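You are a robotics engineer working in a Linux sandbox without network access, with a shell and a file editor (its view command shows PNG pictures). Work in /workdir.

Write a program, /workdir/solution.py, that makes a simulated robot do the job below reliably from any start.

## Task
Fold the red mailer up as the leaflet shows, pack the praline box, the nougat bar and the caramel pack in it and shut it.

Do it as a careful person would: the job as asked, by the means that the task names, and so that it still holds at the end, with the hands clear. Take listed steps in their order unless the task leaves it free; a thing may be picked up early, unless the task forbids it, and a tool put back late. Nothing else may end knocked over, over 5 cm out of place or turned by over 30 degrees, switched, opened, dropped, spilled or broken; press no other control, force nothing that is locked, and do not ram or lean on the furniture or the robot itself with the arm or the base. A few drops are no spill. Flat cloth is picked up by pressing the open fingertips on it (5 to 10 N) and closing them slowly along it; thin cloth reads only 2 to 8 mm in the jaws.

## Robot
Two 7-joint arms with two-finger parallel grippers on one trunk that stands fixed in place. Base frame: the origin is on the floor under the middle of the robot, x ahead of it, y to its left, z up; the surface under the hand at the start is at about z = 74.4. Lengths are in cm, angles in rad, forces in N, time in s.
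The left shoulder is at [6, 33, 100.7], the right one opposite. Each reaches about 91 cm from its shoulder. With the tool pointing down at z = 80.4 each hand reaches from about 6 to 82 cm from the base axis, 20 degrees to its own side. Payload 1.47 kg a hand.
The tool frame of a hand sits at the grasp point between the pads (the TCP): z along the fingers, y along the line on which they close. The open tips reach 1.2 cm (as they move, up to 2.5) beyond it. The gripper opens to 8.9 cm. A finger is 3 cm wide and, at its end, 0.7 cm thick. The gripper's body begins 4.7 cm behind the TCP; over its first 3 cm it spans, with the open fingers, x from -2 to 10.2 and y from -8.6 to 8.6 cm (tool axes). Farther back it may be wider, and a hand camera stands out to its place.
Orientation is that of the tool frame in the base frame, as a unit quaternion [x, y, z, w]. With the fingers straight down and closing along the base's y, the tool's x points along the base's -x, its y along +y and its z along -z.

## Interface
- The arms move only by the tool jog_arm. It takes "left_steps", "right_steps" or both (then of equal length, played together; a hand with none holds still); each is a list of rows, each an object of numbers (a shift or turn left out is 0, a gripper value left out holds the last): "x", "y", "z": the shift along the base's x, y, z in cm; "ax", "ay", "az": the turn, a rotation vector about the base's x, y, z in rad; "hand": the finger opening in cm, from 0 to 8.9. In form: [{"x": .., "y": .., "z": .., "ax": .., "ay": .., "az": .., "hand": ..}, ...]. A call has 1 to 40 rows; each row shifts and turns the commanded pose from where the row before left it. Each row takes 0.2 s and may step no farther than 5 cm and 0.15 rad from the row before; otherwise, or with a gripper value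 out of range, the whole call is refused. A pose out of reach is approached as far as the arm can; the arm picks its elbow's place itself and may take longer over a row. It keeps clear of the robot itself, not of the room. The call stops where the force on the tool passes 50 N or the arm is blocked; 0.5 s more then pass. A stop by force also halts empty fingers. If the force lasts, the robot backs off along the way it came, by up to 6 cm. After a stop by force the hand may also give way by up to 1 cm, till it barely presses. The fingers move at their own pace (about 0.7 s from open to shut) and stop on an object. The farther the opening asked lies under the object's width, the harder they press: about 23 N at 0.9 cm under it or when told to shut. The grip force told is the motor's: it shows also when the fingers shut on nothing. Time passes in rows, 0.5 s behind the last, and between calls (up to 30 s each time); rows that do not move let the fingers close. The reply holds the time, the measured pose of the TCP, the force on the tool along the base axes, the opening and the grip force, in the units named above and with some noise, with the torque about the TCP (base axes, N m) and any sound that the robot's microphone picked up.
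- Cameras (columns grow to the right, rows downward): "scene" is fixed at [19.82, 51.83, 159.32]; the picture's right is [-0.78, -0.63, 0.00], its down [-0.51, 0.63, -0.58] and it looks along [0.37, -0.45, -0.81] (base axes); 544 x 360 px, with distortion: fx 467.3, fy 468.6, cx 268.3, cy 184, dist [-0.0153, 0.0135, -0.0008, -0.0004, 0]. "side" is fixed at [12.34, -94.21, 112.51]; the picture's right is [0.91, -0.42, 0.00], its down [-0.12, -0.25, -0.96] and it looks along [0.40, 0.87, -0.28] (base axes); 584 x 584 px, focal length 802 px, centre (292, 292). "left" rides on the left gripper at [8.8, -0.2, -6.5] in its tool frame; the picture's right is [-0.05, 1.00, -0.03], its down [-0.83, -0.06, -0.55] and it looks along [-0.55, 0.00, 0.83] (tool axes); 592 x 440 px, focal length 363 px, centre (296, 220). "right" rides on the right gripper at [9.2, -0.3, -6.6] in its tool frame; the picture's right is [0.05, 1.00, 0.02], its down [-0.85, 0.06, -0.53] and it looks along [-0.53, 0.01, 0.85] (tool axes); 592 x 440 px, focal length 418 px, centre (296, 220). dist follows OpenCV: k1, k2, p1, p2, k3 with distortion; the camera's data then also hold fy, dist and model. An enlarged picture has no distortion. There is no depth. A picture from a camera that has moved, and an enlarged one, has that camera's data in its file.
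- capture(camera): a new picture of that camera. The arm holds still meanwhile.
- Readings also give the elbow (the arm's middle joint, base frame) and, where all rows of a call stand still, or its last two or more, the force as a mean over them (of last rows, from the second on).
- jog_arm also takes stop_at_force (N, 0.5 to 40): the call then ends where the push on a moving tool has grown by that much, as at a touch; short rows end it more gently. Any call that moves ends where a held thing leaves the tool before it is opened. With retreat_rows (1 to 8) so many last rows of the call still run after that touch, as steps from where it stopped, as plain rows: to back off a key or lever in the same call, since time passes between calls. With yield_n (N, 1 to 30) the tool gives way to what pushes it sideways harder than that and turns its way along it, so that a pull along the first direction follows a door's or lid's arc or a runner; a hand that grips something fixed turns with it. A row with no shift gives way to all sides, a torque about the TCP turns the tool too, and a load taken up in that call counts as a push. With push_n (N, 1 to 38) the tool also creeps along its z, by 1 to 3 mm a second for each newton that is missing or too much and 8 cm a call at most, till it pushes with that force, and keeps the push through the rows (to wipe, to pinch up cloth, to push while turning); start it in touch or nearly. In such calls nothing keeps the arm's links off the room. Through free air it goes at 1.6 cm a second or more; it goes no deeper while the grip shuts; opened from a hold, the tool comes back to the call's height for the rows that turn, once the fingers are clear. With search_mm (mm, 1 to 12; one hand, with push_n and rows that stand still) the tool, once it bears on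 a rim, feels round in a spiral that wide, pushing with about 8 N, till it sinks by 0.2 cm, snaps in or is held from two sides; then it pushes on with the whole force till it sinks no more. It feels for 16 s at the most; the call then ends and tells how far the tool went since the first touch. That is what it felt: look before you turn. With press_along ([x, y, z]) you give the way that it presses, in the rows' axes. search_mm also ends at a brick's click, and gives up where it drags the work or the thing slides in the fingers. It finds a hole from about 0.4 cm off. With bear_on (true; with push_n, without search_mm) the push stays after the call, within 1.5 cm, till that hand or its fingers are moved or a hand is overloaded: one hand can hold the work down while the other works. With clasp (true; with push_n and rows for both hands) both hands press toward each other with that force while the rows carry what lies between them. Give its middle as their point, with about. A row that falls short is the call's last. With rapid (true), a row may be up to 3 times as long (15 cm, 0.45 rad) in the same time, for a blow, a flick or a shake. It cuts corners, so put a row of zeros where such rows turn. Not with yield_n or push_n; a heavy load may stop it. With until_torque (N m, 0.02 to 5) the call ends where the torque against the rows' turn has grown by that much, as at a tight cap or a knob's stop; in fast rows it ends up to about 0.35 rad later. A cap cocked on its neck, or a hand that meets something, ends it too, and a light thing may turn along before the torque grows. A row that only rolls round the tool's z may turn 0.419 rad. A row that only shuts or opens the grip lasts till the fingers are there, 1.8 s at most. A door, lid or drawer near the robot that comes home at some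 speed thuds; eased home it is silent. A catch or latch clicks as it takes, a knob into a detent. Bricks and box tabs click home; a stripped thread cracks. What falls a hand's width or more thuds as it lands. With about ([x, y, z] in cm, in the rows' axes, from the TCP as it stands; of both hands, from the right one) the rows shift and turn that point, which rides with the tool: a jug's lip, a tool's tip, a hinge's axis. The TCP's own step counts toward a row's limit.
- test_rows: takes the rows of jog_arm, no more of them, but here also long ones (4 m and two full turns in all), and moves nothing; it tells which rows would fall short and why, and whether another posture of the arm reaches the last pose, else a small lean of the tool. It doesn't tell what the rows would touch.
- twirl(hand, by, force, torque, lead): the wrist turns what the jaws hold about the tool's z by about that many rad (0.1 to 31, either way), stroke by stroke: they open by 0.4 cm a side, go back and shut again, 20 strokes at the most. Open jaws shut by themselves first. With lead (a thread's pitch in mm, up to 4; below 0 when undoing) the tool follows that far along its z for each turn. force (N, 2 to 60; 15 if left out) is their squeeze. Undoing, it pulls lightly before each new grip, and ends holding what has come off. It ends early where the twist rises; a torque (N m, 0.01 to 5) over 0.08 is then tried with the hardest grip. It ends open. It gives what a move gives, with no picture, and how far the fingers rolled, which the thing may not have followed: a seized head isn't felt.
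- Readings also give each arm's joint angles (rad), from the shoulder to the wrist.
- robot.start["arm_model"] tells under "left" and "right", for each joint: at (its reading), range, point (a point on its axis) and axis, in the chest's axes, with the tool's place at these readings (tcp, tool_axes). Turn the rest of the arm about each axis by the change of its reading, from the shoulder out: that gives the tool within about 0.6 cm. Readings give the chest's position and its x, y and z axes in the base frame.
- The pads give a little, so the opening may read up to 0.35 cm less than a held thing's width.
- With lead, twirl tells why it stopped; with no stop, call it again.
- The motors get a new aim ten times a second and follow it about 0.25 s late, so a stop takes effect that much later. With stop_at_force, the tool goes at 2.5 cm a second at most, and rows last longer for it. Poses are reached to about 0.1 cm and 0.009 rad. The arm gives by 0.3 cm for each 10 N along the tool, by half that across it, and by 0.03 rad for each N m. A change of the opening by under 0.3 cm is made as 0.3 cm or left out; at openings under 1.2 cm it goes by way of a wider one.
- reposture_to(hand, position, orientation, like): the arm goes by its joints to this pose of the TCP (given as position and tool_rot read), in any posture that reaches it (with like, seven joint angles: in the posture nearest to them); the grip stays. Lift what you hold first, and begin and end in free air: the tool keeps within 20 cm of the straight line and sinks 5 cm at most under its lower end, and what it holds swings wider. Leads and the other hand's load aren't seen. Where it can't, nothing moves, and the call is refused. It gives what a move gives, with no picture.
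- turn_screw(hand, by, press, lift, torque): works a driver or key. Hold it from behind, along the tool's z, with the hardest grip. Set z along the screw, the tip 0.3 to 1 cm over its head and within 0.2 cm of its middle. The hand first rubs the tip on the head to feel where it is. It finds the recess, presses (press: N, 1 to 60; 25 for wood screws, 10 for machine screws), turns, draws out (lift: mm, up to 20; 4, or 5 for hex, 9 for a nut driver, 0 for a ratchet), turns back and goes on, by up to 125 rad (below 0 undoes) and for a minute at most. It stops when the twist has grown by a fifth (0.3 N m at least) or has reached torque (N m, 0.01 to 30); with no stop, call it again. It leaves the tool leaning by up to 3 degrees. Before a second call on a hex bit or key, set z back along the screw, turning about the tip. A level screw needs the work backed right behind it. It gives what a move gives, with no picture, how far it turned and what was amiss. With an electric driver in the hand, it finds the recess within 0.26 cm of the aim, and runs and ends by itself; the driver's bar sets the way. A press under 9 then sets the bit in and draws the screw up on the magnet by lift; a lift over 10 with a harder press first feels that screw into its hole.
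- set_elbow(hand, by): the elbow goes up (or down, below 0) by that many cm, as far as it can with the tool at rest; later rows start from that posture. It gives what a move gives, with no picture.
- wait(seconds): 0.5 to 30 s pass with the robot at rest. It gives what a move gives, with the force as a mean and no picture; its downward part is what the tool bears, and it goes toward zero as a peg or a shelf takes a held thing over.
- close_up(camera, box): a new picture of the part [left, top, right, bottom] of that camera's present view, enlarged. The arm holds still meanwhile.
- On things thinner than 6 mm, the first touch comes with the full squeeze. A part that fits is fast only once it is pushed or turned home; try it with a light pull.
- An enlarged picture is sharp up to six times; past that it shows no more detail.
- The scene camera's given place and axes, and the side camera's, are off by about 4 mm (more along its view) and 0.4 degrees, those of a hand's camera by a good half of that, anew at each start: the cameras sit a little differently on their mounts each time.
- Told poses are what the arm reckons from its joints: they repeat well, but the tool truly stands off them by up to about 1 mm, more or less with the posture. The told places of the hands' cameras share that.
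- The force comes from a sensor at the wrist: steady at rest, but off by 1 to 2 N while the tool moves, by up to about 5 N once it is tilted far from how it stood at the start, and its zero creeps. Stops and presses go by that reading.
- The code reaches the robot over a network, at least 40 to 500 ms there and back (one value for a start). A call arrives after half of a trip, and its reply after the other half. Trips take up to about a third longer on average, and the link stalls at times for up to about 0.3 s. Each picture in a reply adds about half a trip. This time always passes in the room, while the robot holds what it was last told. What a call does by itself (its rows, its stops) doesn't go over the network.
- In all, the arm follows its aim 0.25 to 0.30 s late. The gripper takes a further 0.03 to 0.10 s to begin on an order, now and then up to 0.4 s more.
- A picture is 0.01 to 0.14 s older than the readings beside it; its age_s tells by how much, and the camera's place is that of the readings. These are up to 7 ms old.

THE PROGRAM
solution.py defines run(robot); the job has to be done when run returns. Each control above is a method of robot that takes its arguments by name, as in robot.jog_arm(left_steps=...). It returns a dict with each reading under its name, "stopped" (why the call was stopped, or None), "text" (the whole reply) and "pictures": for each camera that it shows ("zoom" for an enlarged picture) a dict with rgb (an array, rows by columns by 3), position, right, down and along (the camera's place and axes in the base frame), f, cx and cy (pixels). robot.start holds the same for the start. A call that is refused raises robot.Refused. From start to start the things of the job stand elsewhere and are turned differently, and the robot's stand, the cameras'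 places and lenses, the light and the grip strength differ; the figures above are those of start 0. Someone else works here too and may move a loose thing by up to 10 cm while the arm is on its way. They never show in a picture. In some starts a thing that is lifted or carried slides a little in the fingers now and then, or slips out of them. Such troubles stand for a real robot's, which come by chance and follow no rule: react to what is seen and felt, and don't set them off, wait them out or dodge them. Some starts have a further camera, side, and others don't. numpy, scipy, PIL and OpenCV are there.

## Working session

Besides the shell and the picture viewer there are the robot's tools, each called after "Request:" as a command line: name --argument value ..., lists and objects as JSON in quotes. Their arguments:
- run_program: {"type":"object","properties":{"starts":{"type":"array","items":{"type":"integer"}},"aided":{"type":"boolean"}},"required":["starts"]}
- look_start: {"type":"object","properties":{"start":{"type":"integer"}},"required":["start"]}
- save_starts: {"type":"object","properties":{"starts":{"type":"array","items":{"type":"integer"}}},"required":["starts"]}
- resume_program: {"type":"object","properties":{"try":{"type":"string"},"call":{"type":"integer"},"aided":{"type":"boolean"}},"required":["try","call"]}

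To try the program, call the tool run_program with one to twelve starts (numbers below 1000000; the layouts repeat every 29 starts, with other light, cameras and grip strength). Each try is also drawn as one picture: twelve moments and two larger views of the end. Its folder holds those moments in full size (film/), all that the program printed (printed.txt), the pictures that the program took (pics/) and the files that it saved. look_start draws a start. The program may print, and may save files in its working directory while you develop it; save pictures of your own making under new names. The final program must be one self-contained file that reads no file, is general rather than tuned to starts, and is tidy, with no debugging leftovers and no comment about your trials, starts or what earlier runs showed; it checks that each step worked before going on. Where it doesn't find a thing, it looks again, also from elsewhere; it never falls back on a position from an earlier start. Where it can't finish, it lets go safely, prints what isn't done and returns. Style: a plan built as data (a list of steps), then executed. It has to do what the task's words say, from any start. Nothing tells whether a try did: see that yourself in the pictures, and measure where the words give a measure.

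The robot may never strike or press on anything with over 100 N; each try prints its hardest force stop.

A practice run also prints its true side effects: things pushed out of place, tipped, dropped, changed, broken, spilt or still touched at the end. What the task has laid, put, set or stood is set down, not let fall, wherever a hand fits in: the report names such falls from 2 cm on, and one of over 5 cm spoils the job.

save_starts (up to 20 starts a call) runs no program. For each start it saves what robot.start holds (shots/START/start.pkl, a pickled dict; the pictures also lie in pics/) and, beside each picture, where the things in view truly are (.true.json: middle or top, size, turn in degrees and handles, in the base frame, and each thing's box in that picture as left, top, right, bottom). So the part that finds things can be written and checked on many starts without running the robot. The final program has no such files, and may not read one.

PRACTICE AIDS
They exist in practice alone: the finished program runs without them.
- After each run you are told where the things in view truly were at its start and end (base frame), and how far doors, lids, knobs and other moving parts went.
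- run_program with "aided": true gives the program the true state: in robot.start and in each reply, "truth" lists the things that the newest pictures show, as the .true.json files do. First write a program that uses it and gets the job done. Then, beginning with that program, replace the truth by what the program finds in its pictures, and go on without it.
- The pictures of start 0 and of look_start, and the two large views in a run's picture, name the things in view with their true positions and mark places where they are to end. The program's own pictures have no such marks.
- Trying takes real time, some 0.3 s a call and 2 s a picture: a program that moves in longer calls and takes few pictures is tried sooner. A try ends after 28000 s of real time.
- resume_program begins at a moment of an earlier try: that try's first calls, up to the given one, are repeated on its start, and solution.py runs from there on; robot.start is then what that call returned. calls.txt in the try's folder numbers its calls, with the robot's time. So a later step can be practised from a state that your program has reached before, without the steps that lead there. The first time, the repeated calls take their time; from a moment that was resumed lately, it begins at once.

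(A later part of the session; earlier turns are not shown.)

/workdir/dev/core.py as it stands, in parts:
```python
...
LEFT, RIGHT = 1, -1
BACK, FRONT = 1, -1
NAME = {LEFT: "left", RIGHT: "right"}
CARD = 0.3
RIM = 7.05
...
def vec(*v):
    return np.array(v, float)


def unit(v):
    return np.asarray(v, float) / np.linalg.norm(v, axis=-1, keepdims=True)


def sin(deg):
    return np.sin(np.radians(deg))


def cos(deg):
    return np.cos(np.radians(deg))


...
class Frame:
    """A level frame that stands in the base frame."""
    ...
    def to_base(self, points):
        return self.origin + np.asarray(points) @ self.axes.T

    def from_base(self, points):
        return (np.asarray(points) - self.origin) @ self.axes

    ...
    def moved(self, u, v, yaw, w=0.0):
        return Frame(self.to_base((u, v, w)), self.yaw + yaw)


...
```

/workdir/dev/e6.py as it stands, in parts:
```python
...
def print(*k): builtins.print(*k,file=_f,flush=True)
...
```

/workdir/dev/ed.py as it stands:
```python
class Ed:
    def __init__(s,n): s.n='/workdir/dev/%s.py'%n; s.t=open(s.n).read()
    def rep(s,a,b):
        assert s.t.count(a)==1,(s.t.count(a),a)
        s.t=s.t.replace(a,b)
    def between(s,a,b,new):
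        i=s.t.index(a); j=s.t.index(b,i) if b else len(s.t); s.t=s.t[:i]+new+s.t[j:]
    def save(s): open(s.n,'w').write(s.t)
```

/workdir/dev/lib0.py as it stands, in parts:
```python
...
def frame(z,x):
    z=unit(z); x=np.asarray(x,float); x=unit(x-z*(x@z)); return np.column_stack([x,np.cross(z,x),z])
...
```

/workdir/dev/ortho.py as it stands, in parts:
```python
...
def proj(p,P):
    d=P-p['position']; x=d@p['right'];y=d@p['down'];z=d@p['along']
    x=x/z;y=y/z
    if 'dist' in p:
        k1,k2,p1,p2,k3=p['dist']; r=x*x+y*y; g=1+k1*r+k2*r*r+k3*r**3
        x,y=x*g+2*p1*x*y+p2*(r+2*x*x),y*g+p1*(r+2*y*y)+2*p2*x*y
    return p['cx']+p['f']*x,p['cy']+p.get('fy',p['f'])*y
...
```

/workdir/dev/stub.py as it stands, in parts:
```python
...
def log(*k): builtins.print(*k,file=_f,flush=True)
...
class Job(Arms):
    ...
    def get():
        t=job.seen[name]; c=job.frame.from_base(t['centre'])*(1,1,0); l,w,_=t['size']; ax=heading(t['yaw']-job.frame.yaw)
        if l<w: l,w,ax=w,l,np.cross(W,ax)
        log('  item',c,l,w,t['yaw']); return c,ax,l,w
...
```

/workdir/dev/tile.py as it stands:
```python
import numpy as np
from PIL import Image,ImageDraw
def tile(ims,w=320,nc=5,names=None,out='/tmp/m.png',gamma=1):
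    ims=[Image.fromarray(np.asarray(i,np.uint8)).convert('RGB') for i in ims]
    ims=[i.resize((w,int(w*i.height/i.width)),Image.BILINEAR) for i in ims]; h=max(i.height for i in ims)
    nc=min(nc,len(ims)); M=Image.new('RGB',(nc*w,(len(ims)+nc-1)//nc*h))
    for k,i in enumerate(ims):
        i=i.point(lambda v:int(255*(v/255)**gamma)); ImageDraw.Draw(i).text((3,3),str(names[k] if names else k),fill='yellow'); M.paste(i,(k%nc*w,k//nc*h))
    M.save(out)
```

View /tmp/m.png

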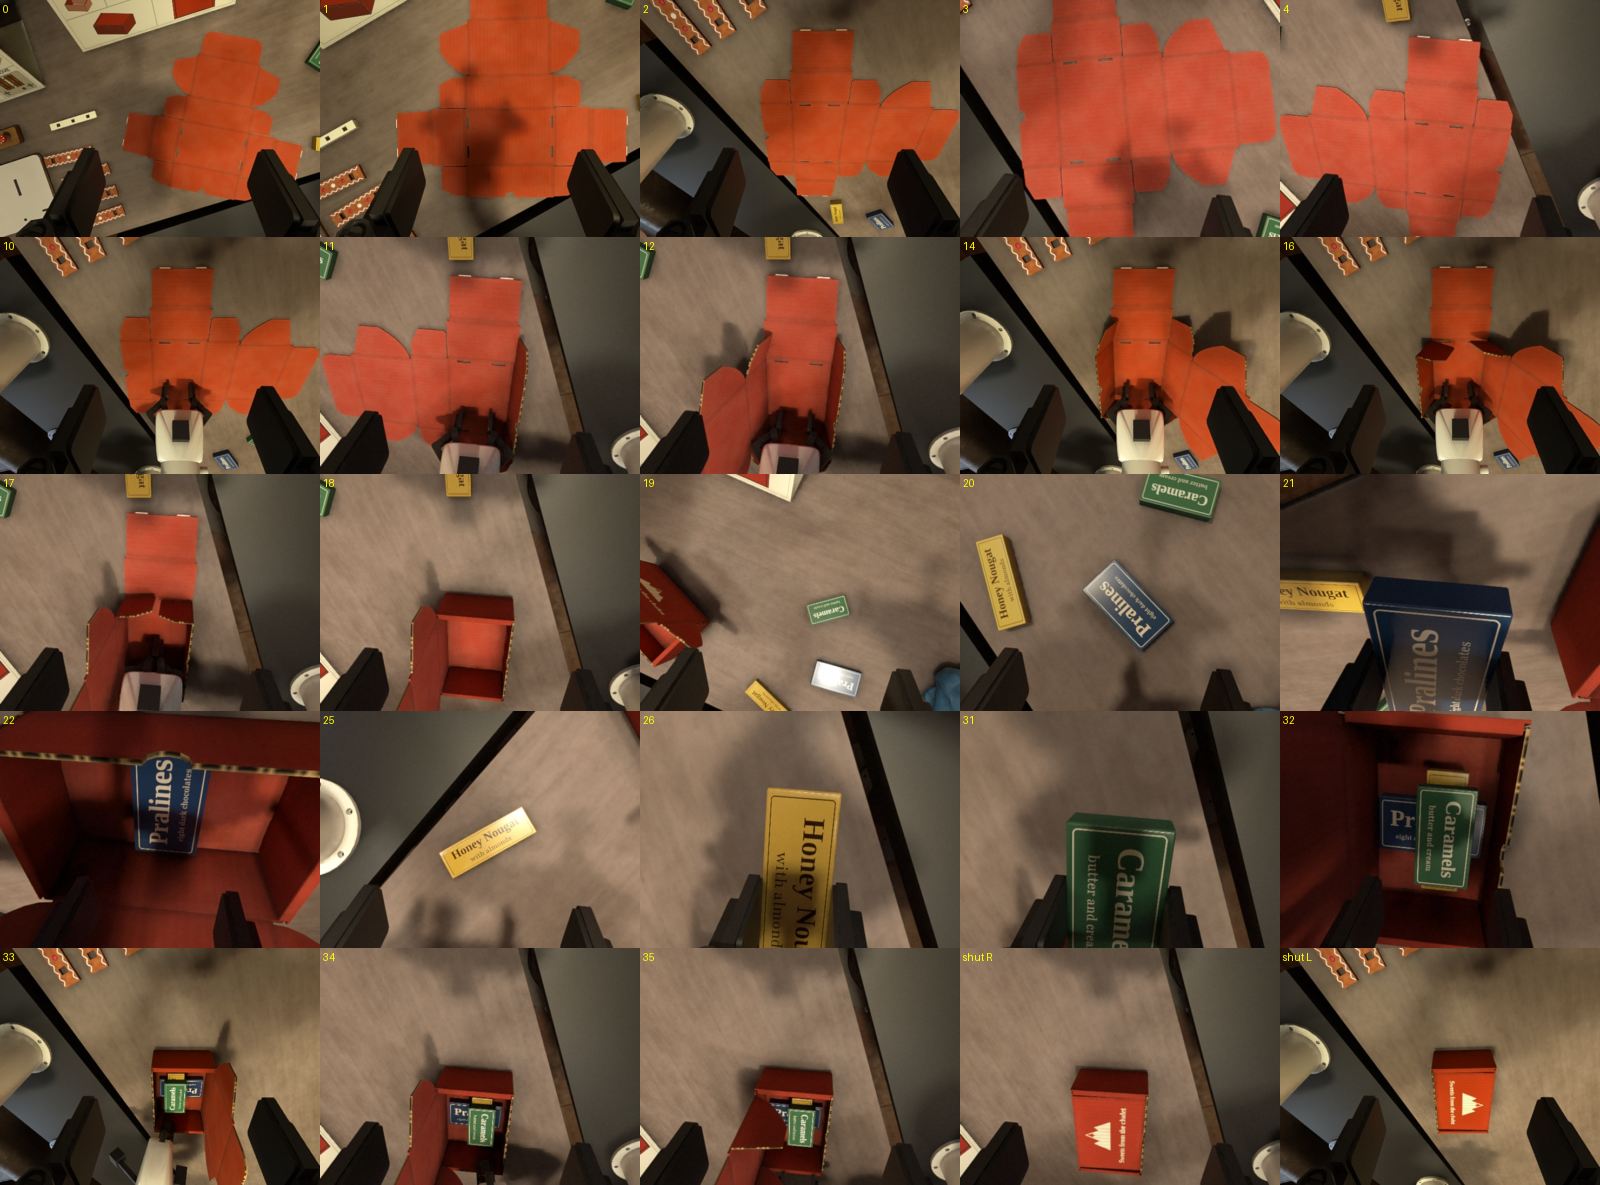

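Request:
save_starts --starts '[29,30,31,32,33,34,35,36,37,38,39,40,41,42,43,58,59,60,61,62]'

```text
shots/29: start.pkl, pics/000_scene.true.json, pics/000_right.true.json, pics/000_left.true.json, pics/000_side.true.json
shots/30: start.pkl, pics/000_scene.true.json, pics/000_right.true.json, pics/000_left.true.json, pics/000_side.true.json
shots/31: start.pkl, pics/000_scene.true.json, pics/000_right.true.json, pics/000_left.true.json, pics/000_side.true.json
shots/32: start.pkl, pics/000_scene.true.json, pics/000_right.true.json, pics/000_left.true.json, pics/000_side.true.json
shots/33: start.pkl, pics/000_scene.true.json, pics/000_right.true.json, pics/000_left.true.json, pics/000_side.true.json
shots/34: start.pkl, pics/000_scene.true.json, pics/000_right.true.json, pics/000_left.true.json, pics/000_side.true.json
shots/35: start.pkl, pics/000_scene.true.json, pics/000_right.true.json, pics/000_left.true.json, pics/000_side.true.json
shots/36: start.pkl, pics/000_scene.true.json, pics/000_right.true.json, pics/000_left.true.json, pics/000_side.true.json
shots/37: start.pkl, pics/000_scene.true.json, pics/000_right.true.json, pics/000_left.true.json, pics/000_side.true.json
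shots/38: start.pkl, pics/000_scene.true.json, pics/000_right.true.json, pics/000_left.true.json, pics/000_side.true.json
shots/39: start.pkl, pics/000_scene.true.json, pics/000_right.true.json, pics/000_left.true.json, pics/000_side.true.json
shots/40: start.pkl, pics/000_scene.true.json, pics/000_right.true.json, pics/000_left.true.json, pics/000_side.true.json
shots/41: start.pkl, pics/000_scene.true.json, pics/000_right.true.json, pics/000_left.true.json, pics/000_side.true.json
shots/42: start.pkl, pics/000_scene.true.json, pics/000_right.true.json, pics/000_left.true.json, pics/000_side.true.json
shots/43: start.pkl, pics/000_scene.true.json, pics/000_right.true.json, pics/000_left.true.json, pics/000_side.true.json
shots/58: start.pkl, pics/000_scene.true.json, pics/000_right.true.json, pics/000_left.true.json, pics/000_side.true.json
shots/59: start.pkl, pics/000_scene.true.json, pics/000_right.true.json, pics/000_left.true.json, pics/000_side.true.json
shots/60: start.pkl, pics/000_scene.true.json, pics/000_right.true.json, pics/000_left.true.json, pics/000_side.true.json
shots/61: start.pkl, pics/000_scene.true.json, pics/000_right.true.json, pics/000_left.true.json, pics/000_side.true.json
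shots/62: start.pkl, pics/000_scene.true.json, pics/000_right.true.json, pics/000_left.true.json, pics/000_side.true.json
```

```bash
cd /workdir/dev && cat > data.py <<'EOF'
import pickle,glob,json,numpy as np
def shots():
    for s in sorted(int(f.split('/')[-1]) for f in glob.glob('/workdir/shots/*')):
        d=pickle.load(open(f'/workdir/shots/{s}/start.pkl','rb')); T={}
        for f in glob.glob(f'/workdir/shots/{s}/pics/*.true.json'):
            for t in json.load(open(f))['things']: T[t['name']]=t
        yield s,d,T
def runs(pat='*'):
    for f in sorted(glob.glob('/workdir/runs/%s/pics.pkl'%pat)):
        P=pickle.load(open(f,'rb'))
        if P: yield f.split('/')[3],P
EOF
cat > /tmp/c.py <<'EOF'
import sys; sys.path.insert(0,'/workdir/dev')
from data import *; from ortho import proj; import cv2
from PIL import Image,ImageDraw
from tile import tile
im=Image.new('RGB',(900,800),'white'); D=ImageDraw.Draw(im)
X=lambda a,b:(350+a*300,250-b*300)
for k in np.arange(-1.5,1.6,.5):
    D.line([X(k,-2),X(k,2)],fill='#ddd'); D.line([X(-2,k),X(2,k)],fill='#ddd'); D.text(X(k,.8),str(k),fill='black'); D.text(X(-1.1,k),str(k),fill='black')
col={'praline box':'blue','nougat bar':'orange','caramel pack':'green','red mailer':'red'}
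crops=[]
def do(p,T,tag):
    for n in col:
        if n not in T: continue
        t=T[n]; c=np.array([*t['centre'][:2],t['foot_top_z'][1]]); a=np.radians(t['yaw']); A=np.array([np.cos(a),np.sin(a),0]); B=np.array([-np.sin(a),np.cos(a),0]); l,w,_=t['size']
        def med(P):
            x,y=proj(p,P); H,Wd=p['rgb'].shape[:2]
            if x.min()<1 or y.min()<1 or x.max()>Wd-2 or y.max()>H*.72: return None
            v=np.median(p['rgb'][y.astype(int),x.astype(int)].astype(float),0)+6
            return np.log(v[0]/v[1]),np.log(v[2]/v[1])
        g=np.linspace(-.45,.45,12); m=med(np.array([c+i*l*A+j*w*B for i in g for j in g]))
        if m:
            x,y=X(*m); D.ellipse([x-3,y-3,x+3,y+3],fill=col[n])
            m=med(np.array([c+i*l*A+j*(w/2+3)*B for i in g for j in(-1,1)]))
            if m and n!='red mailer': x,y=X(*m); D.ellipse([x-2,y-2,x+2,y+2],fill='black')
ims=[];names=[]
for s,d,T in shots():
    for cam in('left','right'): do(d['pictures'][cam],T,s)
    if s>=29: ims.append(d['pictures']['right']['rgb']); names.append(s)
    print(s,[T[n]['size'] for n in col if n in T],T['red mailer']['centre'],T['red mailer']['yaw']+90) if s in(0,1,2,4,29,30,31,33,58,59,62) else 0
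for r,P in runs('056*'):
    for p in P:
        if p['step'].startswith('pack') and p['tool'][0][2]>92 and not p['carry']: do(p['pic'],{k:v for k,v in p['truth'].items() if k!='red mailer' and v['centre'][1]<0},r)
im.save('/tmp/c.png'); tile(ims,280,5,names)
EOF
python3 /tmp/c.py
```

```text
0 [[9.8, 5.3, 1.7], [10.6, 3.3, 1.5], [8.9, 4.8, 1.6], [18.6, 11.8, 0.3]] [42.8, 3.3, 74.5] 3.0
1 [[10.1, 5.4, 1.6], [11.2, 3.5, 1.7], [8.7, 4.7, 1.6], [18.6, 11.8, 0.3]] [34.1, 10.9, 74.7] -30.0
2 [[10.3, 5.5, 1.6], [11.8, 3.6, 1.5], [8.9, 4.8, 1.6], [18.6, 11.8, 0.3]] [40.9, 18.4, 74.5] 0.0
4 [[9.3, 5.0, 1.6], [11.2, 3.5, 1.5], [8.4, 4.5, 1.5], [18.6, 11.8, 0.3]] [56.7, 24.1, 74.5] -47.0
29 [[9.8, 5.3, 1.7], [10.6, 3.3, 1.5], [8.9, 4.8, 1.6], [18.6, 11.8, 0.3]] [42.8, 3.3, 74.5] 3.0
30 [[10.1, 5.4, 1.6], [11.2, 3.5, 1.7], [8.7, 4.7, 1.6], [18.6, 11.8, 0.3]] [34.1, 10.9, 74.7] -30.0
31 [[10.3, 5.5, 1.6], [11.8, 3.6, 1.5], [8.9, 4.8, 1.6], [18.6, 11.8, 0.3]] [40.9, 18.4, 74.5] 0.0
33 [[9.3, 5.0, 1.6], [11.2, 3.5, 1.5], [8.4, 4.5, 1.5], [18.6, 11.8, 0.3]] [56.7, 24.1, 74.5] -47.0
58 [[9.8, 5.3, 1.7], [10.6, 3.3, 1.5], [8.9, 4.8, 1.6], [18.6, 11.8, 0.3]] [42.8, 3.3, 74.5] 3.0
59 [[10.1, 5.4, 1.6], [11.2, 3.5, 1.7], [8.7, 4.7, 1.6], [18.6, 11.8, 0.3]] [34.1, 10.9, 74.7] -30.0
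62 [[9.3, 5.0, 1.6], [11.2, 3.5, 1.5], [8.4, 4.5, 1.5], [18.6, 11.8, 0.3]] [56.7, 24.1, 74.5] -47.0Traceback (most recent call last):
  File "/tmp/c.py", line 32, in <module>
    if p['step'].startswith('pack') and p['tool'][0][2]>92 and not p['carry']: do(p['pic'],{k:v for k,v in p['truth'].items() if k!='red mailer' and v['centre'][1]<0},r)
                                                                                                                                                     ~^^^^^^^^^^
KeyError: 'centre'
```

```bash
cd /workdir/dev && sed -i "s/if k!='red mailer' and v\['centre'\]/if k in col and k!='red mailer' and v['centre']/; /print(s,/d" /tmp/c.py && python3 /tmp/c.py
```

```text
(no output)
```

View /tmp/c.png

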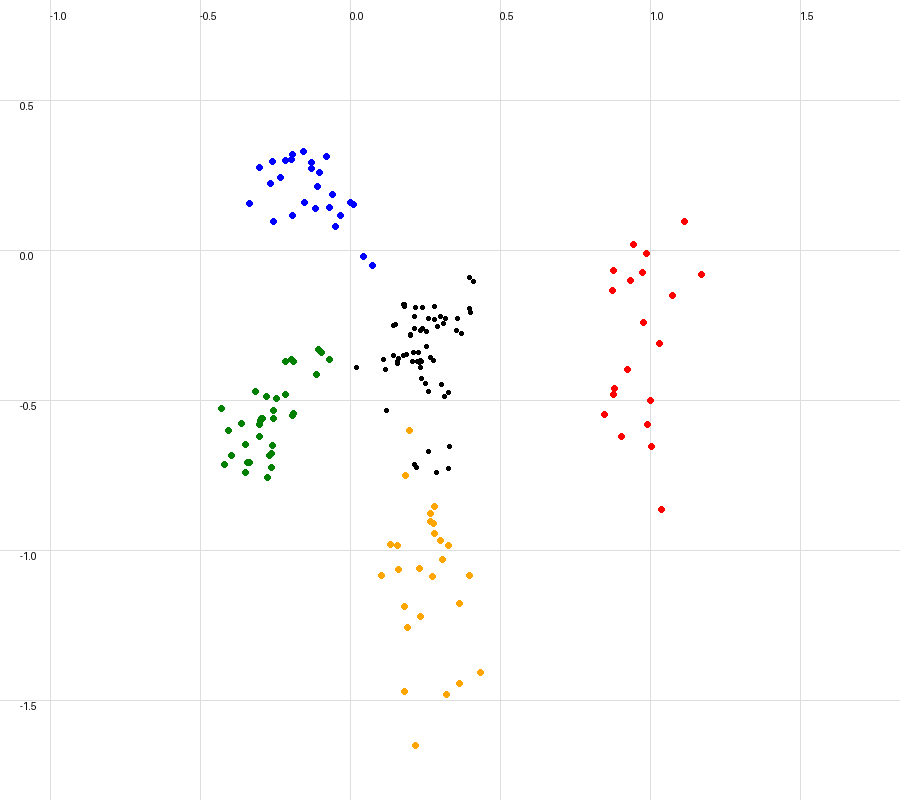

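View /tmp/m.png

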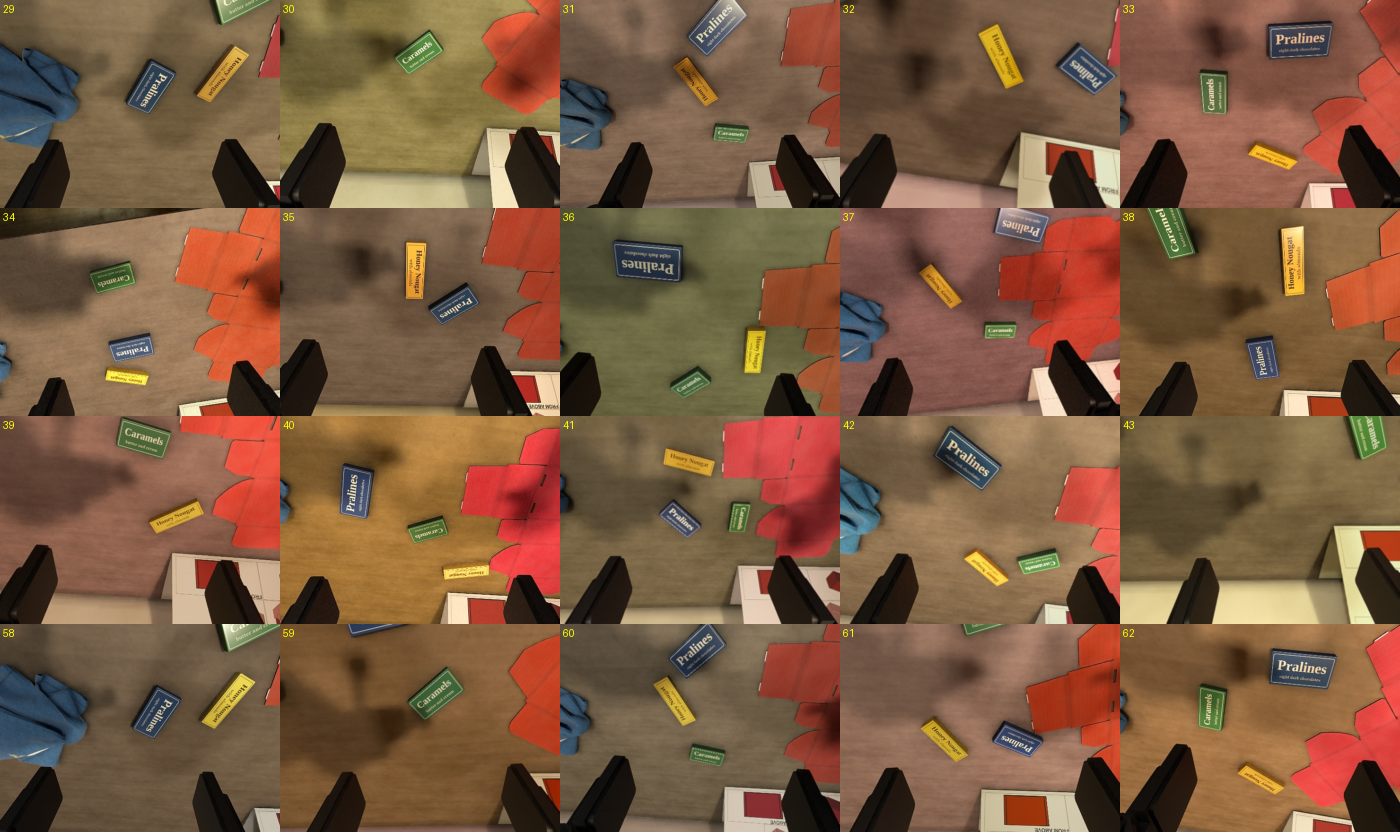

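```bash
cd /workdir/dev && python3 - <<'EOF'
from data import *
import collections
C=collections.Counter()
for s,d,T in shots():
    for c,p in d['pictures'].items():
        C[c,p['rgb'].shape if c in('left','right') else 0,p.get('model'),'dist' in p]+=1
        if c in('left','right') and 'dist' in p: print(s,c,p['dist'],p['f'],p['fy'],p['cx'])
print(C); print({k:v for k,v in d['pictures']['left'].items() if k!='rgb'})
print([ (round(d['pictures']['left']['f']),round(d['pictures']['right']['f']),T['red mailer']['foot_top_z'][0]) for s,d,T in shots()])
print(np.array([d['left_position']+d['right_position'] for s,d,T in shots()]).min(0),np.array([d['left_position']+d['right_position'] for s,d,T in shots()]).max(0))
EOF
```

```text
Counter({('scene', 0, 'radial', True): 35, ('right', (440, 592, 3), None, False): 35, ('left', (440, 592, 3), None, False): 35, ('side', 0, None, False): 35})
{'position': array([ 47.8 ,  31.51, 106.56]), 'right': array([-0.0436,  0.9984, -0.0353]), 'down': array([0.8443, 0.0556, 0.5329]), 'along': array([ 0.534 , -0.0067, -0.8455]), 'f': 375.6, 'cx': 296.0, 'cy': 220.0, 'age_s': 0.029}
[(363, 418, 74.4), (371, 455, 74.5), (373, 379, 74.3), (428, 424, 73.7), (432, 372, 74.4), (450, 359, 73.1), (363, 435, 74.0), (389, 438, 73.1), (422, 423, 74.4), (387, 373, 74.4), (400, 386, 73.2), (375, 429, 74.3), (439, 359, 74.7), (405, 405, 74.2), (387, 399, 74.5), (379, 402, 74.4), (452, 450, 74.5), (390, 360, 74.3), (374, 441, 73.7), (397, 423, 74.4), (433, 441, 73.1), (425, 412, 74.0), (392, 442, 73.1), (397, 391, 74.4), (424, 370, 74.4), (417, 444, 73.2), (414, 451, 74.3), (363, 367, 74.7), (397, 417, 74.2), (418, 385, 74.5), (399, 370, 74.4), (444, 371, 74.5), (386, 423, 74.3), (414, 438, 73.7), (376, 402, 74.4)]
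[ 38.79   0.9   96.46  36.27 -43.93  97.73] [ 56.48  34.04 108.67  57.12  -5.39 108.68]
```

```bash
cd /workdir/dev && cat > see.py <<'EOF'


# ---------------------------------------------------------------- seeing the mailer

def traced(*corners):
    """Pairs of close points along edges of the mailer's left half; the card lies to the left of their direction."""
    return np.array([(a + t * (b - a), a + t * (b - a) + 0.05 * unit(b - a))
                     for a, b in itertools.pairwise(np.array([(*corner, CARD)[:3] for corner in corners]))
                     for t in np.linspace(0, 1, int(np.linalg.norm(b - a) / 0.45) + 2)[1:-1]]).reshape(-1, 2, 3)


def on_side(h, edges):
    return edges if h == LEFT else edges[:, ::-1] * (1, -1, 1)


HALF_BLANK = traced((30.4, 0), (30.4, 6.3), (29, 7.7), (23.9, 7.7), (21.6, 14.1), (17.9, 14.1), (15, 12), (13.6, 10),
                    (12.6, 10), (12.5, 12), (11.1, 14.45), (6.05, 14.45), (6.05, 16.2), (5.65, 16.4), (5.33, 23.65),
                    (-5.33, 23.65), (-5.65, 16.4), (-6.05, 16.2), (-6.05, 14.45), (-11.1, 14.45), (-12.5, 12),
                    (-12.8, 9), (-12.8, 1))
BLANK = np.vstack([on_side(h, HALF_BLANK) for h in NAME])
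HALF_BOX = np.vstack([traced((6.05, 9.45, 3), (6.05, 9.45, 0.15), (-6.05, 9.45, 0.15), (-6.05, 9.45, RIM)),
                      traced((-5.75, 8, RIM), (-5.75, 1, RIM)), traced((-5.75, -1, RIM), (-5.75, -7, RIM))])


class View:
    """A hand camera's picture, as logarithms: of its brightness, and of its red and its blue over its green."""

    def __init__(self, picture, mount):
        logs = np.log(cv2.GaussianBlur(picture["rgb"].astype(np.float32), (0, 0), 0.7) + 6)
        self.light, self.red, self.blue = logs[..., 1], logs[..., 0] - logs[..., 1], logs[..., 2] - logs[..., 1]
        self.position, self.axes = picture["position"], np.transpose([picture[k] for k in ("right", "down", "along")])
        self.focal, self.centre, self.mount = picture["f"], vec(picture["cx"], picture["cy"]), mount

    def project(self, points):
        local = ((points - self.position) @ self.axes - self.mount[:3]) @ Rot.from_rotvec(self.mount[3:]).as_matrix()
        return self.centre + self.focal * local[..., :2] / np.maximum(local[..., 2:], 1)

    def across(self, edges, offsets):
        """For each edge, the pixels that lie so many cm outside it, and their direction."""
        pixels = self.project(edges)
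        outward = unit(pixels[..., 1, ::-1] - pixels[..., 0, ::-1]) * (-1, 1)
        scale = self.focal / np.linalg.norm(edges[..., :1, :] - self.position, axis=-1, keepdims=True)
        return pixels[..., :1, :] + scale * np.reshape(offsets, (-1, 1)) * outward[..., None, :], outward

    def contrast(self, edges):
        """The share of the edges that have red inside and none outside."""
        inside, outside = np.moveaxis(sample(self.red, self.across(edges, (-1, 1))[0]), -1, 0)
        return np.mean((inside > RED) & (inside - outside > 0.3), -1)

    def borders(self, edges, reach):
        """Where the red ends near each edge: which edges show that, the pixels and the outward directions."""
        pixels, outward = self.across(edges, np.arange(-reach - 0.3, reach + 0.301, 0.02))
        profile = np.clip(sample(self.red, pixels), 0.1, 1.1)
        fall = -np.nan_to_num(ndimage.gaussian_filter1d(profile, 7, order=1, mode="nearest"))
        best = fall.argmax(1)
        clear = (fall.max(1) > 0.011) & (best >= 15) & (best < fall.shape[1] - 15)
        return clear, pixels[clear, best[clear]], outward[clear]


def sample(image, pixels):
    """The picture's values at these pixels, NaN outside it."""
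    return ndimage.map_coordinates(image, np.moveaxis(pixels[..., ::-1], -1, 0), order=1, cval=np.nan)


def search(view, edges, frame, reach, turns):
    """The place on a grid round the frame at which the edges fit the picture best."""
    shifts = np.array(list(itertools.product(*[np.arange(-reach, reach + 0.1, 1.25)] * 2, [0])))
    scores = [view.contrast(frame.moved(0, 0, yaw).to_base(edges[::len(edges) // 80 + 1]) + shifts[:, None, None])
              - 0.004 * np.linalg.norm(shifts, axis=1) - 0.001 * abs(yaw) for yaw in turns]
    i, j = np.unravel_index(np.argmax(scores), np.shape(scores))
    return Frame(frame.origin + shifts[j], frame.yaw + turns[i])


def fit(views, edges, frame, mounts=(), height_doubt=0.0):
    """Lays the edges on the pictures, correcting the given camera mounts; gives the frame and the least share met."""
    doubts = np.r_[3, 3, 10, height_doubt, np.tile(MOUNT_DOUBT, len(mounts))]

    def adopt(values):
        values = values * doubts
        for mount, value in zip(mounts, values[4:].reshape(-1, 6)):
            mount[:] = value
        return frame.moved(*values[:4])

    def misses(values):
        points = adopt(values).to_base(edges[:, 0])
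        return [((view.project(points[clear]) - pixels) * outward).sum(1)
                for view, (clear, pixels, outward) in zip(views, found)]

    def costs(values):
        miss = np.concatenate(misses(values))
        return np.r_[np.sign(miss) * np.sqrt(np.log1p((miss / (3 * reach)) ** 2)), 2 * values]

    best = np.zeros(len(doubts))
    for reach in (2 if mounts else 1.3, 1, 0.6, 0.35, 0.3):
        found = [view.borders(adopt(best).to_base(edges), reach) for view in views]
        best = least_squares(costs, best).x
    place = adopt(best)
    in_sight = [np.isfinite(sample(view.red, view.project(place.to_base(edges[:, 0])))).sum() for view in views]
    return place, min(np.sum(np.abs(miss) < 2) / max(count, 0.7 * len(edges)) for miss, count in zip(misses(best), in_sight))
EOF
python3 - <<'EOF'
import sys; sys.path.insert(0,'/workdir/dev')
from ed import Ed
e=Ed('core'); e.rep("EASY = 0.3\n","EASY = 0.3\nRED = 0.62\nMOUNT_DOUBT = (0.25, 0.25, 0.4, 0.004, 0.004, 0.004)\n"); e.save()
print(sys.version)
EOF
cat > t1.py <<'EOF'
exec(open('/workdir/dev/core.py').read()+open('/workdir/dev/see.py').read())
from data import *; import time
np.set_printoptions(precision=2,suppress=True,linewidth=200)
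def err(f,p):
    m=p['truth']['red mailer']; t=Frame((*m['centre'][:2],Z),m['yaw']%180-90); return np.r_[t.from_base(f.origin),f.yaw-t.yaw]
R=[]; CAL={}
for r,P in runs():
    if len(P)<6 or not P[0]['step'].startswith('find'): continue
    t0=time.time(); Z=P[0]['truth']['red mailer']['foot_top_z'][0]
    M={h:np.zeros(6) for h in NAME}; Vs=[View(p['pic'],M[p['h']]) for p in P[:5]]
    f=search(Vs[0],BLANK,Frame((48,18,74),0),25,range(-90,91,4)); f,s0=fit(Vs[:1],BLANK,f,(),1); e0=err(f,P[0])
    f,s=fit(Vs[1:],BLANK,f,list(M.values()),1); e1=err(f,P[0])
    f.origin[2]=Z; f,s=fit(Vs[1:],BLANK,f,list(M.values()))
    print(r,e0,'%.2f'%s0,e1,err(f,P[0]),'%.2f'%s,M[1][:3],M[-1][:3],'%.0fs'%(time.time()-t0)); CAL[r]=M,f
    for v in Vs[1:]:
        c,px,o=v.borders(f.to_base(BLANK),.5); pts=f.to_base(BLANK[:,0]); d=np.full(len(BLANK),np.nan)
        nrm=np.cross(unit(BLANK[:,1]-BLANK[:,0]),W); k=((v.project(f.to_base(BLANK[c,0]+.1*nrm[c]))-v.project(pts[c]))*o).sum(1)*10
        d[c]=((px-v.project(pts[c]))*o).sum(1)/k; R+=list(d.reshape(2,-1))
pickle.dump({r:(M,f.origin,f.yaw) for r,(M,f) in CAL.items()},open('/tmp/cal.pkl','wb'))
d=np.nanmedian(R,0); print(' '.join('(%.1f,%.1f)%+.2f'%(*HALF_BLANK[i,0,:2],d[i]) for i in range(0,len(d),3)))
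EOF
python3 t1.py 2>&1 | grep -v Warn
```

```text
3.13.15 (main, Aug  5 2026, 12:25:43) [GCC 15.3.0]
  d=np.nanmedian(R,0); print(' '.join('(%.1f,%.1f)%+.2f'%(*HALF_BLANK[i,0,:2],d[i]) for i in range(0,len(d),3)))
050_start9 [-0.1   0.05 -0.44 -0.66] 0.87 [ 0.02  0.07 -0.11 -0.62] [ 0.01  0.06  0.   -0.61] 0.87 [ 0.11 -0.11 -0.51] [ 0.06  0.16 -0.11] 2s
051_start9 [-0.09  0.06 -0.45 -0.65] 0.87 [ 0.03  0.09 -0.1  -0.64] [ 0.01  0.08  0.   -0.64] 0.87 [ 0.1  -0.09 -0.5 ] [ 0.08  0.15 -0.1 ] 2s
054_start0 [0.26 0.04 0.09 0.03] 0.89 [-0.16  0.05 -0.01 -0.05] [-0.16  0.05  0.   -0.05] 0.85 [0.2  0.3  0.23] [ 0.14 -0.08 -0.01] 2s
054_start1 [ 0.37  0.37 -0.26 -0.7 ] 0.88 [ 0.05  0.05 -0.04 -0.76] [ 0.04  0.04  0.   -0.75] 0.84 [ 0.11  0.06 -0.17] [ 0.1  -0.04  0.06] 2s
054_start10 [-0.37 -0.54  0.29 -0.19] 0.92 [-0.02 -0.11 -0.03 -0.28] [-0.02 -0.11  0.   -0.27] 0.88 [-0.11 -0.14  0.26] [ 0.03 -0.04  0.57] 2s
054_start12 [ 0.02  0.45 -0.24  0.17] 0.89 [ 0.07  0.01 -0.16 -0.11] [ 0.05  0.01  0.   -0.07] 0.86 [ 0.16  0.03 -0.4 ] [-0.04  0.17  0.08] 2s
054_start2 [ 0.17  0.17  0.11 -0.2 ] 0.98 [-0.    0.01 -0.09 -0.11] [-0.01  0.01  0.   -0.1 ] 0.85 [ 0.23 -0.05  0.17] [ 0.15  0.17 -0.29] 2s
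054_start3 [-0.03 -0.22 -0.31  0.39] 0.98 [-0.01 -0.01 -0.32  0.41] [-0.04 -0.02  0.    0.36] 0.75 [-0.21 -0.12 -0.3 ] [0.21 0.12 0.25] 2s
054_start4 [ 0.08  0.15 -0.25  0.34] 0.97 [-0.07 -0.07 -0.11  0.19] [-0.07 -0.09  0.    0.19] 0.84 [ 0.16  0.16 -0.18] [0.13 0.18 0.08] 2s
054_start7 [ 0.06 -0.02 -0.32 -0.11] 0.94 [ 0.03  0.01  0.18 -0.04] [ 0.05  0.02  0.   -0.05] 0.88 [-0.05  0.08 -0.39] [0.2  0.24 0.2 ] 2s
056_start0 [0.26 0.04 0.09 0.03] 0.89 [-0.17  0.05 -0.03 -0.05] [-0.18  0.05  0.   -0.04] 0.85 [0.2  0.3  0.23] [ 0.14 -0.1  -0.01] 2s
056_start1 [ 0.37  0.35 -0.26 -0.68] 0.88 [ 0.06  0.02 -0.04 -0.74] [ 0.05  0.02  0.   -0.74] 0.84 [ 0.12  0.08 -0.18] [ 0.11 -0.06  0.06] 2s
056_start10 [-0.37 -0.57  0.3  -0.19] 0.91 [-0.02 -0.12  0.01 -0.23] [-0.02 -0.12  0.   -0.24] 0.89 [-0.11 -0.1   0.25] [ 0.02 -0.    0.57] 2s
056_start12 [ 0.03  0.44 -0.25  0.17] 0.89 [ 0.08  0.01 -0.17 -0.07] [ 0.06  0.01  0.   -0.03] 0.85 [ 0.15 -0.   -0.39] [-0.06  0.14  0.08] 2s
056_start4 [ 0.05  0.15 -0.28  0.36] 0.97 [-0.06 -0.05 -0.17  0.23] [-0.07 -0.08  0.    0.25] 0.82 [ 0.09  0.19 -0.15] [0.12 0.18 0.06] 2s
056_start7 [ 0.06 -0.03 -0.32 -0.1 ] 0.94 [ 0.05  0.01  0.09 -0.03] [ 0.06  0.02  0.   -0.03] 0.88 [-0.04  0.07 -0.43] [0.21 0.23 0.2 ] 2s
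(30.4,0.4)+0.14 (30.4,1.7)+0.14 (30.4,2.9)+0.14 (30.4,4.2)+0.15 (30.4,5.5)+0.13 (29.8,6.9)+0.17 (28.6,7.7)+0.04 (27.3,7.7)+0.07 (26.0,7.7)+0.07 (24.8,7.7)+0.07 (23.6,8.5)-0.07 (23.2,9.7)-0.05 (22.8,10.9)-0.05 (22.3,12.1)-0.05 (21.9,13.3)-0.05 (20.8,14.1)+0.12 (19.5,14.1)+0.13 (18.3,14.1)+0.12 (16.8,13.3)+0.13 (15.7,12.5)+0.09 (14.5,11.3)+0.10 (13.8,10.3)+0.13 (12.6,10.4)-0.06 (12.5,11.6)-0.08 (11.9,13.0)-0.07 (11.3,14.1)-0.05 (9.8,14.4)+0.07 (8.6,14.4)+0.06 (7.3,14.4)+0.06 (6.0,14.9)+0.02 (5.6,16.8)+0.00 (5.6,18.1)+0.00 (5.5,19.4)+0.02 (5.5,20.7)+0.00 (5.4,21.9)+0.02 (5.3,23.2)+0.00 (4.0,23.6)-0.03 (2.7,23.6)-0.04 (1.3,23.6)-0.03 (0.0,23.6)-0.02 (-1.3,23.6)-0.02 (-2.7,23.6)-0.07 (-4.0,23.6)-0.02 (-5.3,23.2)+0.00 (-5.4,21.9)+0.00 (-5.5,20.7)+0.00 (-5.5,19.4)+0.00 (-5.6,18.1)+0.00 (-5.6,16.8)-0.02 (-6.0,14.9)+0.00 (-7.3,14.4)+0.06 (-8.6,14.4)+0.05 (-9.8,14.4)+0.06 (-11.3,14.1)-0.07 (-11.9,13.1)-0.08 (-12.5,11.6)-0.11 (-12.7,10.3)-0.14 (-12.8,8.6)+0.00 (-12.8,7.2)+0.00 (-12.8,5.9)+0.02 (-12.8,4.6)+0.00 (-12.8,3.2)+0.00 (-12.8,1.9)+0.00
```

```bash
cd /workdir/dev && python3 - <<'EOF'
from ed import Ed
e=Ed('see')
e.between("HALF_BLANK =","BLANK = np.vstack","""HALF_BLANK = traced((30.55, 0), (30.55, 6.4), (29.15, 7.75), (23.9, 7.75), (21.5, 14.2), (17.85, 14.2), (14.9, 12.05),
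                    (13.5, 10.1), (12.55, 10), (12.4, 12), (11, 14.5), (6.05, 14.5), (6.05, 16.2), (5.65, 16.4),
                    (5.33, 23.65), (-5.33, 23.65), (-5.65, 16.4), (-6.05, 16.2), (-6.05, 14.5), (-11, 14.5),
                    (-12.4, 12), (-12.6, 9.2), (-12.8, 9), (-12.8, 1))
""")
e.rep('''

class View:''','''

def fixed_edges(raised, h):
    """The edges on that hand's side that do not depend on how far a crease has sprung back."""
    if ("side", h) in raised:
        return on_side(h, HALF_BOX)
    u, v, _ = HALF_BLANK[:, 0].T
    flat = [(v > 14.6) | (u * end < 0) | (("wall", end) not in raised) for end in (FRONT, BACK)]
    return on_side(h, HALF_BLANK[np.all(flat, 0)])


class View:''')
e.save()
EOF
python3 t1.py 2>&1 | tail -4 | head -3; cat > t2.py <<'EOF'
exec(open('/workdir/dev/core.py').read()+open('/workdir/dev/see.py').read())
from data import *; import time
np.set_printoptions(precision=2,suppress=True,linewidth=200)
CAL=pickle.load(open('/tmp/cal.pkl','rb')); rng=np.random.default_rng(0); R=[]
for r,P in list(runs('056*'))+list(runs('068*')):
    M,o,_=CAL['056'+r[3:]]; out=[]
    for i,p in enumerate(P):
        h=p['h']; F=Frame(*p['frame'])
        if p['step'].startswith('find') or np.linalg.norm(F.from_base(p['tool'][0])-(-2,22*h,31))>4 or p['tool'][1][2,2]>-.99: continue
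        m=p['truth']['red mailer']; t=Frame((*m['centre'][:2],o[2]),m['yaw']%180-90)
        v=View(p['pic'],M[h]); E=fixed_edges(p['raised'],h); res=[]
        for k in range(3):
            g=t.moved(*rng.uniform(-1,1,3)*(9,9,15)*(k>0)); f,s=fit([v],E,search(v,E,g,12.5,range(-24,25,4))); res.append(np.r_[t.from_base(f.origin)[:2],f.yaw-t.yaw,s])
        out.append('%d%s%s %+.2f %+.2f %+.1f %.2f%s'%(i,NAME[h][0],'B'*(('side',h) in p['raised']),*res[0],' !!%s'%np.array(res[1:]) if np.ptp(res,axis=0)[:2].max()>.08 else ''))
        if ('side',h) in p['raised']:
            f=Frame(t.origin,f.yaw); c,px,oo=v.borders(f.to_base(E),.6); pts=f.to_base(E[:,0]); d=np.full(len(E),np.nan); d[c]=((px-v.project(pts[c]))*oo).sum(1); R.append(d)
    print(r,' | '.join(out))
d=np.nanmedian(R,0); print(' '.join('(%.1f,%.1f,%.1f)%+.1f'%(*HALF_BOX[i,0],d[i]) for i in range(0,len(d),4)))
EOF
python3 t2.py
```

```text
056_start12 [ 0.02  0.44 -0.33  0.15] 0.89 [ 0.08  0.01 -0.19 -0.08] [ 0.06  0.01  0.   -0.06] 0.87 [ 0.15  0.02 -0.37] [-0.09  0.2   0.05] 2s
056_start4 [ 0.06  0.16 -0.27  0.38] 0.97 [-0.08 -0.05 -0.17  0.45] [-0.09 -0.08  0.    0.43] 0.87 [-0.04  0.31 -0.23] [0.08 0.15 0.04] 2s
056_start7 [ 0.06 -0.03 -0.35 -0.11] 0.94 [ 0.06  0.    0.1  -0.03] [ 0.07  0.01  0.   -0.04] 0.88 [-0.11  0.06 -0.42] [0.15 0.3  0.19] 2s
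056_start0 5r -0.16 +0.04 -0.2 0.96 | 6r -0.16 +0.04 -0.2 0.94 | 7l -0.01 -0.07 -0.0 0.98 | 8r -0.20 +0.08 -0.1 1.00 | 9r -0.13 +0.10 +0.2 1.00 | 10l -0.01 -0.06 -0.1 1.00 | 11l +0.04 -0.05 +0.1 1.00 | 12l -0.05 -0.04 +0.1 1.00 | 13r -0.11 +0.14 -0.4 1.00 | 14rB -0.93 -1.35 +4.6 0.43 !![[-1.34 -1.42 -0.64  0.71]
 [-1.34 -1.42 -0.63  0.71]] | 19rB -0.91 -1.48 +4.6 0.45 !![[-1.34 -1.43 -0.55  0.69]
 [-1.34 -1.43 -0.57  0.69]] | 24rB -0.94 -1.50 +4.7 0.45 !![[-1.36 -1.41 -0.52  0.71]
 [-1.36 -1.42 -0.53  0.71]]
056_start1 5r +0.03 -0.02 -0.7 0.90 | 6l +0.17 -0.01 +0.0 0.98 | 7r +0.00 -0.03 -0.0 0.96 | 8l +0.15 +0.02 -0.5 0.97 | 9r -0.01 +0.01 -0.5 0.96 | 10l +0.15 +0.01 -0.4 0.97 | 11r +0.17 +0.09 -0.4 0.97 | 12r +0.09 +0.08 +0.2 1.00 | 13r +0.01 +0.08 -0.5 1.00 | 14l +0.08 -0.12 -0.8 1.00 | 15l +0.06 -0.04 -0.7 1.00 | 16l +0.10 -0.03 -0.7 1.00 | 17r +0.01 +0.10 +0.1 1.00 | 18rB +0.08 +0.15 -0.0 1.00 | 23rB +0.09 +0.15 -0.0 1.00 | 28rB +0.13 +0.15 -0.3 1.00 | 33lB +0.16 -0.17 -0.4 1.00 | 34rB +0.15 +0.13 -0.2 0.99 | 35rB +0.17 +0.17 -0.1 1.00 | 36rB +0.07 +0.07 -0.7 0.63 | 37lB -7.38 -14.91 -0.3 0.59 !![[ 0.02 -0.18 -0.87  0.73]
 [ 0.02 -0.18 -0.87  0.73]]
056_start10 5r -0.00 -0.10 -0.3 0.98 | 6r -0.01 -0.10 -0.3 0.98 | 7l +0.01 -0.20 -0.2 0.97 | 8r -0.01 -0.02 +0.5 1.00 | 9r -0.02 -0.01 -0.3 1.00 | 10l -0.04 -0.18 -0.3 1.00 | 11l -0.02 -0.13 -0.4 1.00 | 12l +0.03 -0.13 -0.2 1.00
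056_start12 5r +0.07 -0.09 -0.1 0.98 | 6l +0.07 +0.09 +0.0 0.98 | 7r +0.02 -0.06 -0.0 0.92 | 8r +0.01 -0.06 -0.0 0.92 | 9l +0.17 -0.01 -0.0 0.97 | 10r +0.06 +0.02 +0.1 1.00 | 11r -0.00 +0.06 +0.5 1.00 | 12l +0.09 +0.05 +0.4 1.00 | 13l +0.07 +0.07 +0.4 1.00 | 14l +0.10 +0.05 +0.4 1.00 | 15r +0.07 -0.02 +0.6 1.00
056_start4 5r -0.07 -0.09 +0.3 0.98 | 6l +0.01 -0.00 +0.6 0.98 | 7r -0.10 -0.05 +0.5 0.98 | 8l -0.06 -0.08 +0.1 0.98 | 9r -0.17 -0.08 +0.1 0.98 | 10r -0.17 -0.07 +0.1 0.98 | 11l +0.06 -0.10 -0.0 0.97 | 12r -0.12 +0.03 +0.4 0.98 | 13r -0.15 -0.03 -0.3 0.98 | 14l -0.03 -0.07 +0.4 1.00 | 15l -0.10 -0.12 +0.4 1.00 | 16l -0.07 -0.09 +0.4 1.00
056_start7 5r -0.01 +0.04 -0.1 0.96 | 6r -0.01 +0.05 -0.1 0.96 | 7l +0.05 -0.02 +0.1 0.97 | 8r -0.03 +0.14 +0.5 1.00 | 9r +0.04 +0.15 -0.5 1.00 | 10l -0.02 -0.06 +0.3 1.00 | 11l -0.01 -0.03 +0.4 1.00 | 12l -0.02 -0.04 -0.6 1.00 | 13r +0.02 +0.19 +0.3 1.00 | 14rB -1.28 -1.55 -0.4 0.69 | 19rB -1.26 -1.64 -0.4 0.69 | 24rB -1.24 -1.49 -0.4 0.68
068_start1 0r +9.26 +13.94 -21.1 0.13 !![[ -2.64  14.29   4.8    0.17]
 [-16.95  -1.16  16.42   0.1 ]] | 1r +7.02 +14.11 -2.3 0.20 !![[  7.01  14.12  -2.18   0.2 ]
 [  9.42  12.76 -22.72   0.12]] | 2l +2.00 -14.28 -0.6 0.15 !![[-17.25   5.66 -28.54   0.1 ]
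 [  6.49  -4.67   2.6    0.22]]
(6.0,9.4,2.6)+0.6 (6.0,9.4,1.0)-0.2 (4.7,9.4,0.1)-1.4 (2.9,9.4,0.1)-1.2 (1.1,9.4,0.1)-1.4 (-0.7,9.4,0.1)-1.3 (-2.5,9.4,0.1)-1.3 (-4.3,9.4,0.1)-1.3 (-6.0,9.4,0.6)-2.4 (-6.0,9.4,2.3)-0.9 (-6.0,9.4,4.0)-0.5 (-6.0,9.4,5.8)-1.4 (-5.8,7.1,7.0)-1.4 (-5.8,5.4,7.0)-1.3 (-5.8,3.6,7.0)-1.5 (-5.8,1.9,7.0)-1.3 (-5.8,-2.3,7.0)-1.4 (-5.8,-4.0,7.0)-1.4 (-5.8,-5.7,7.0)-1.3
```

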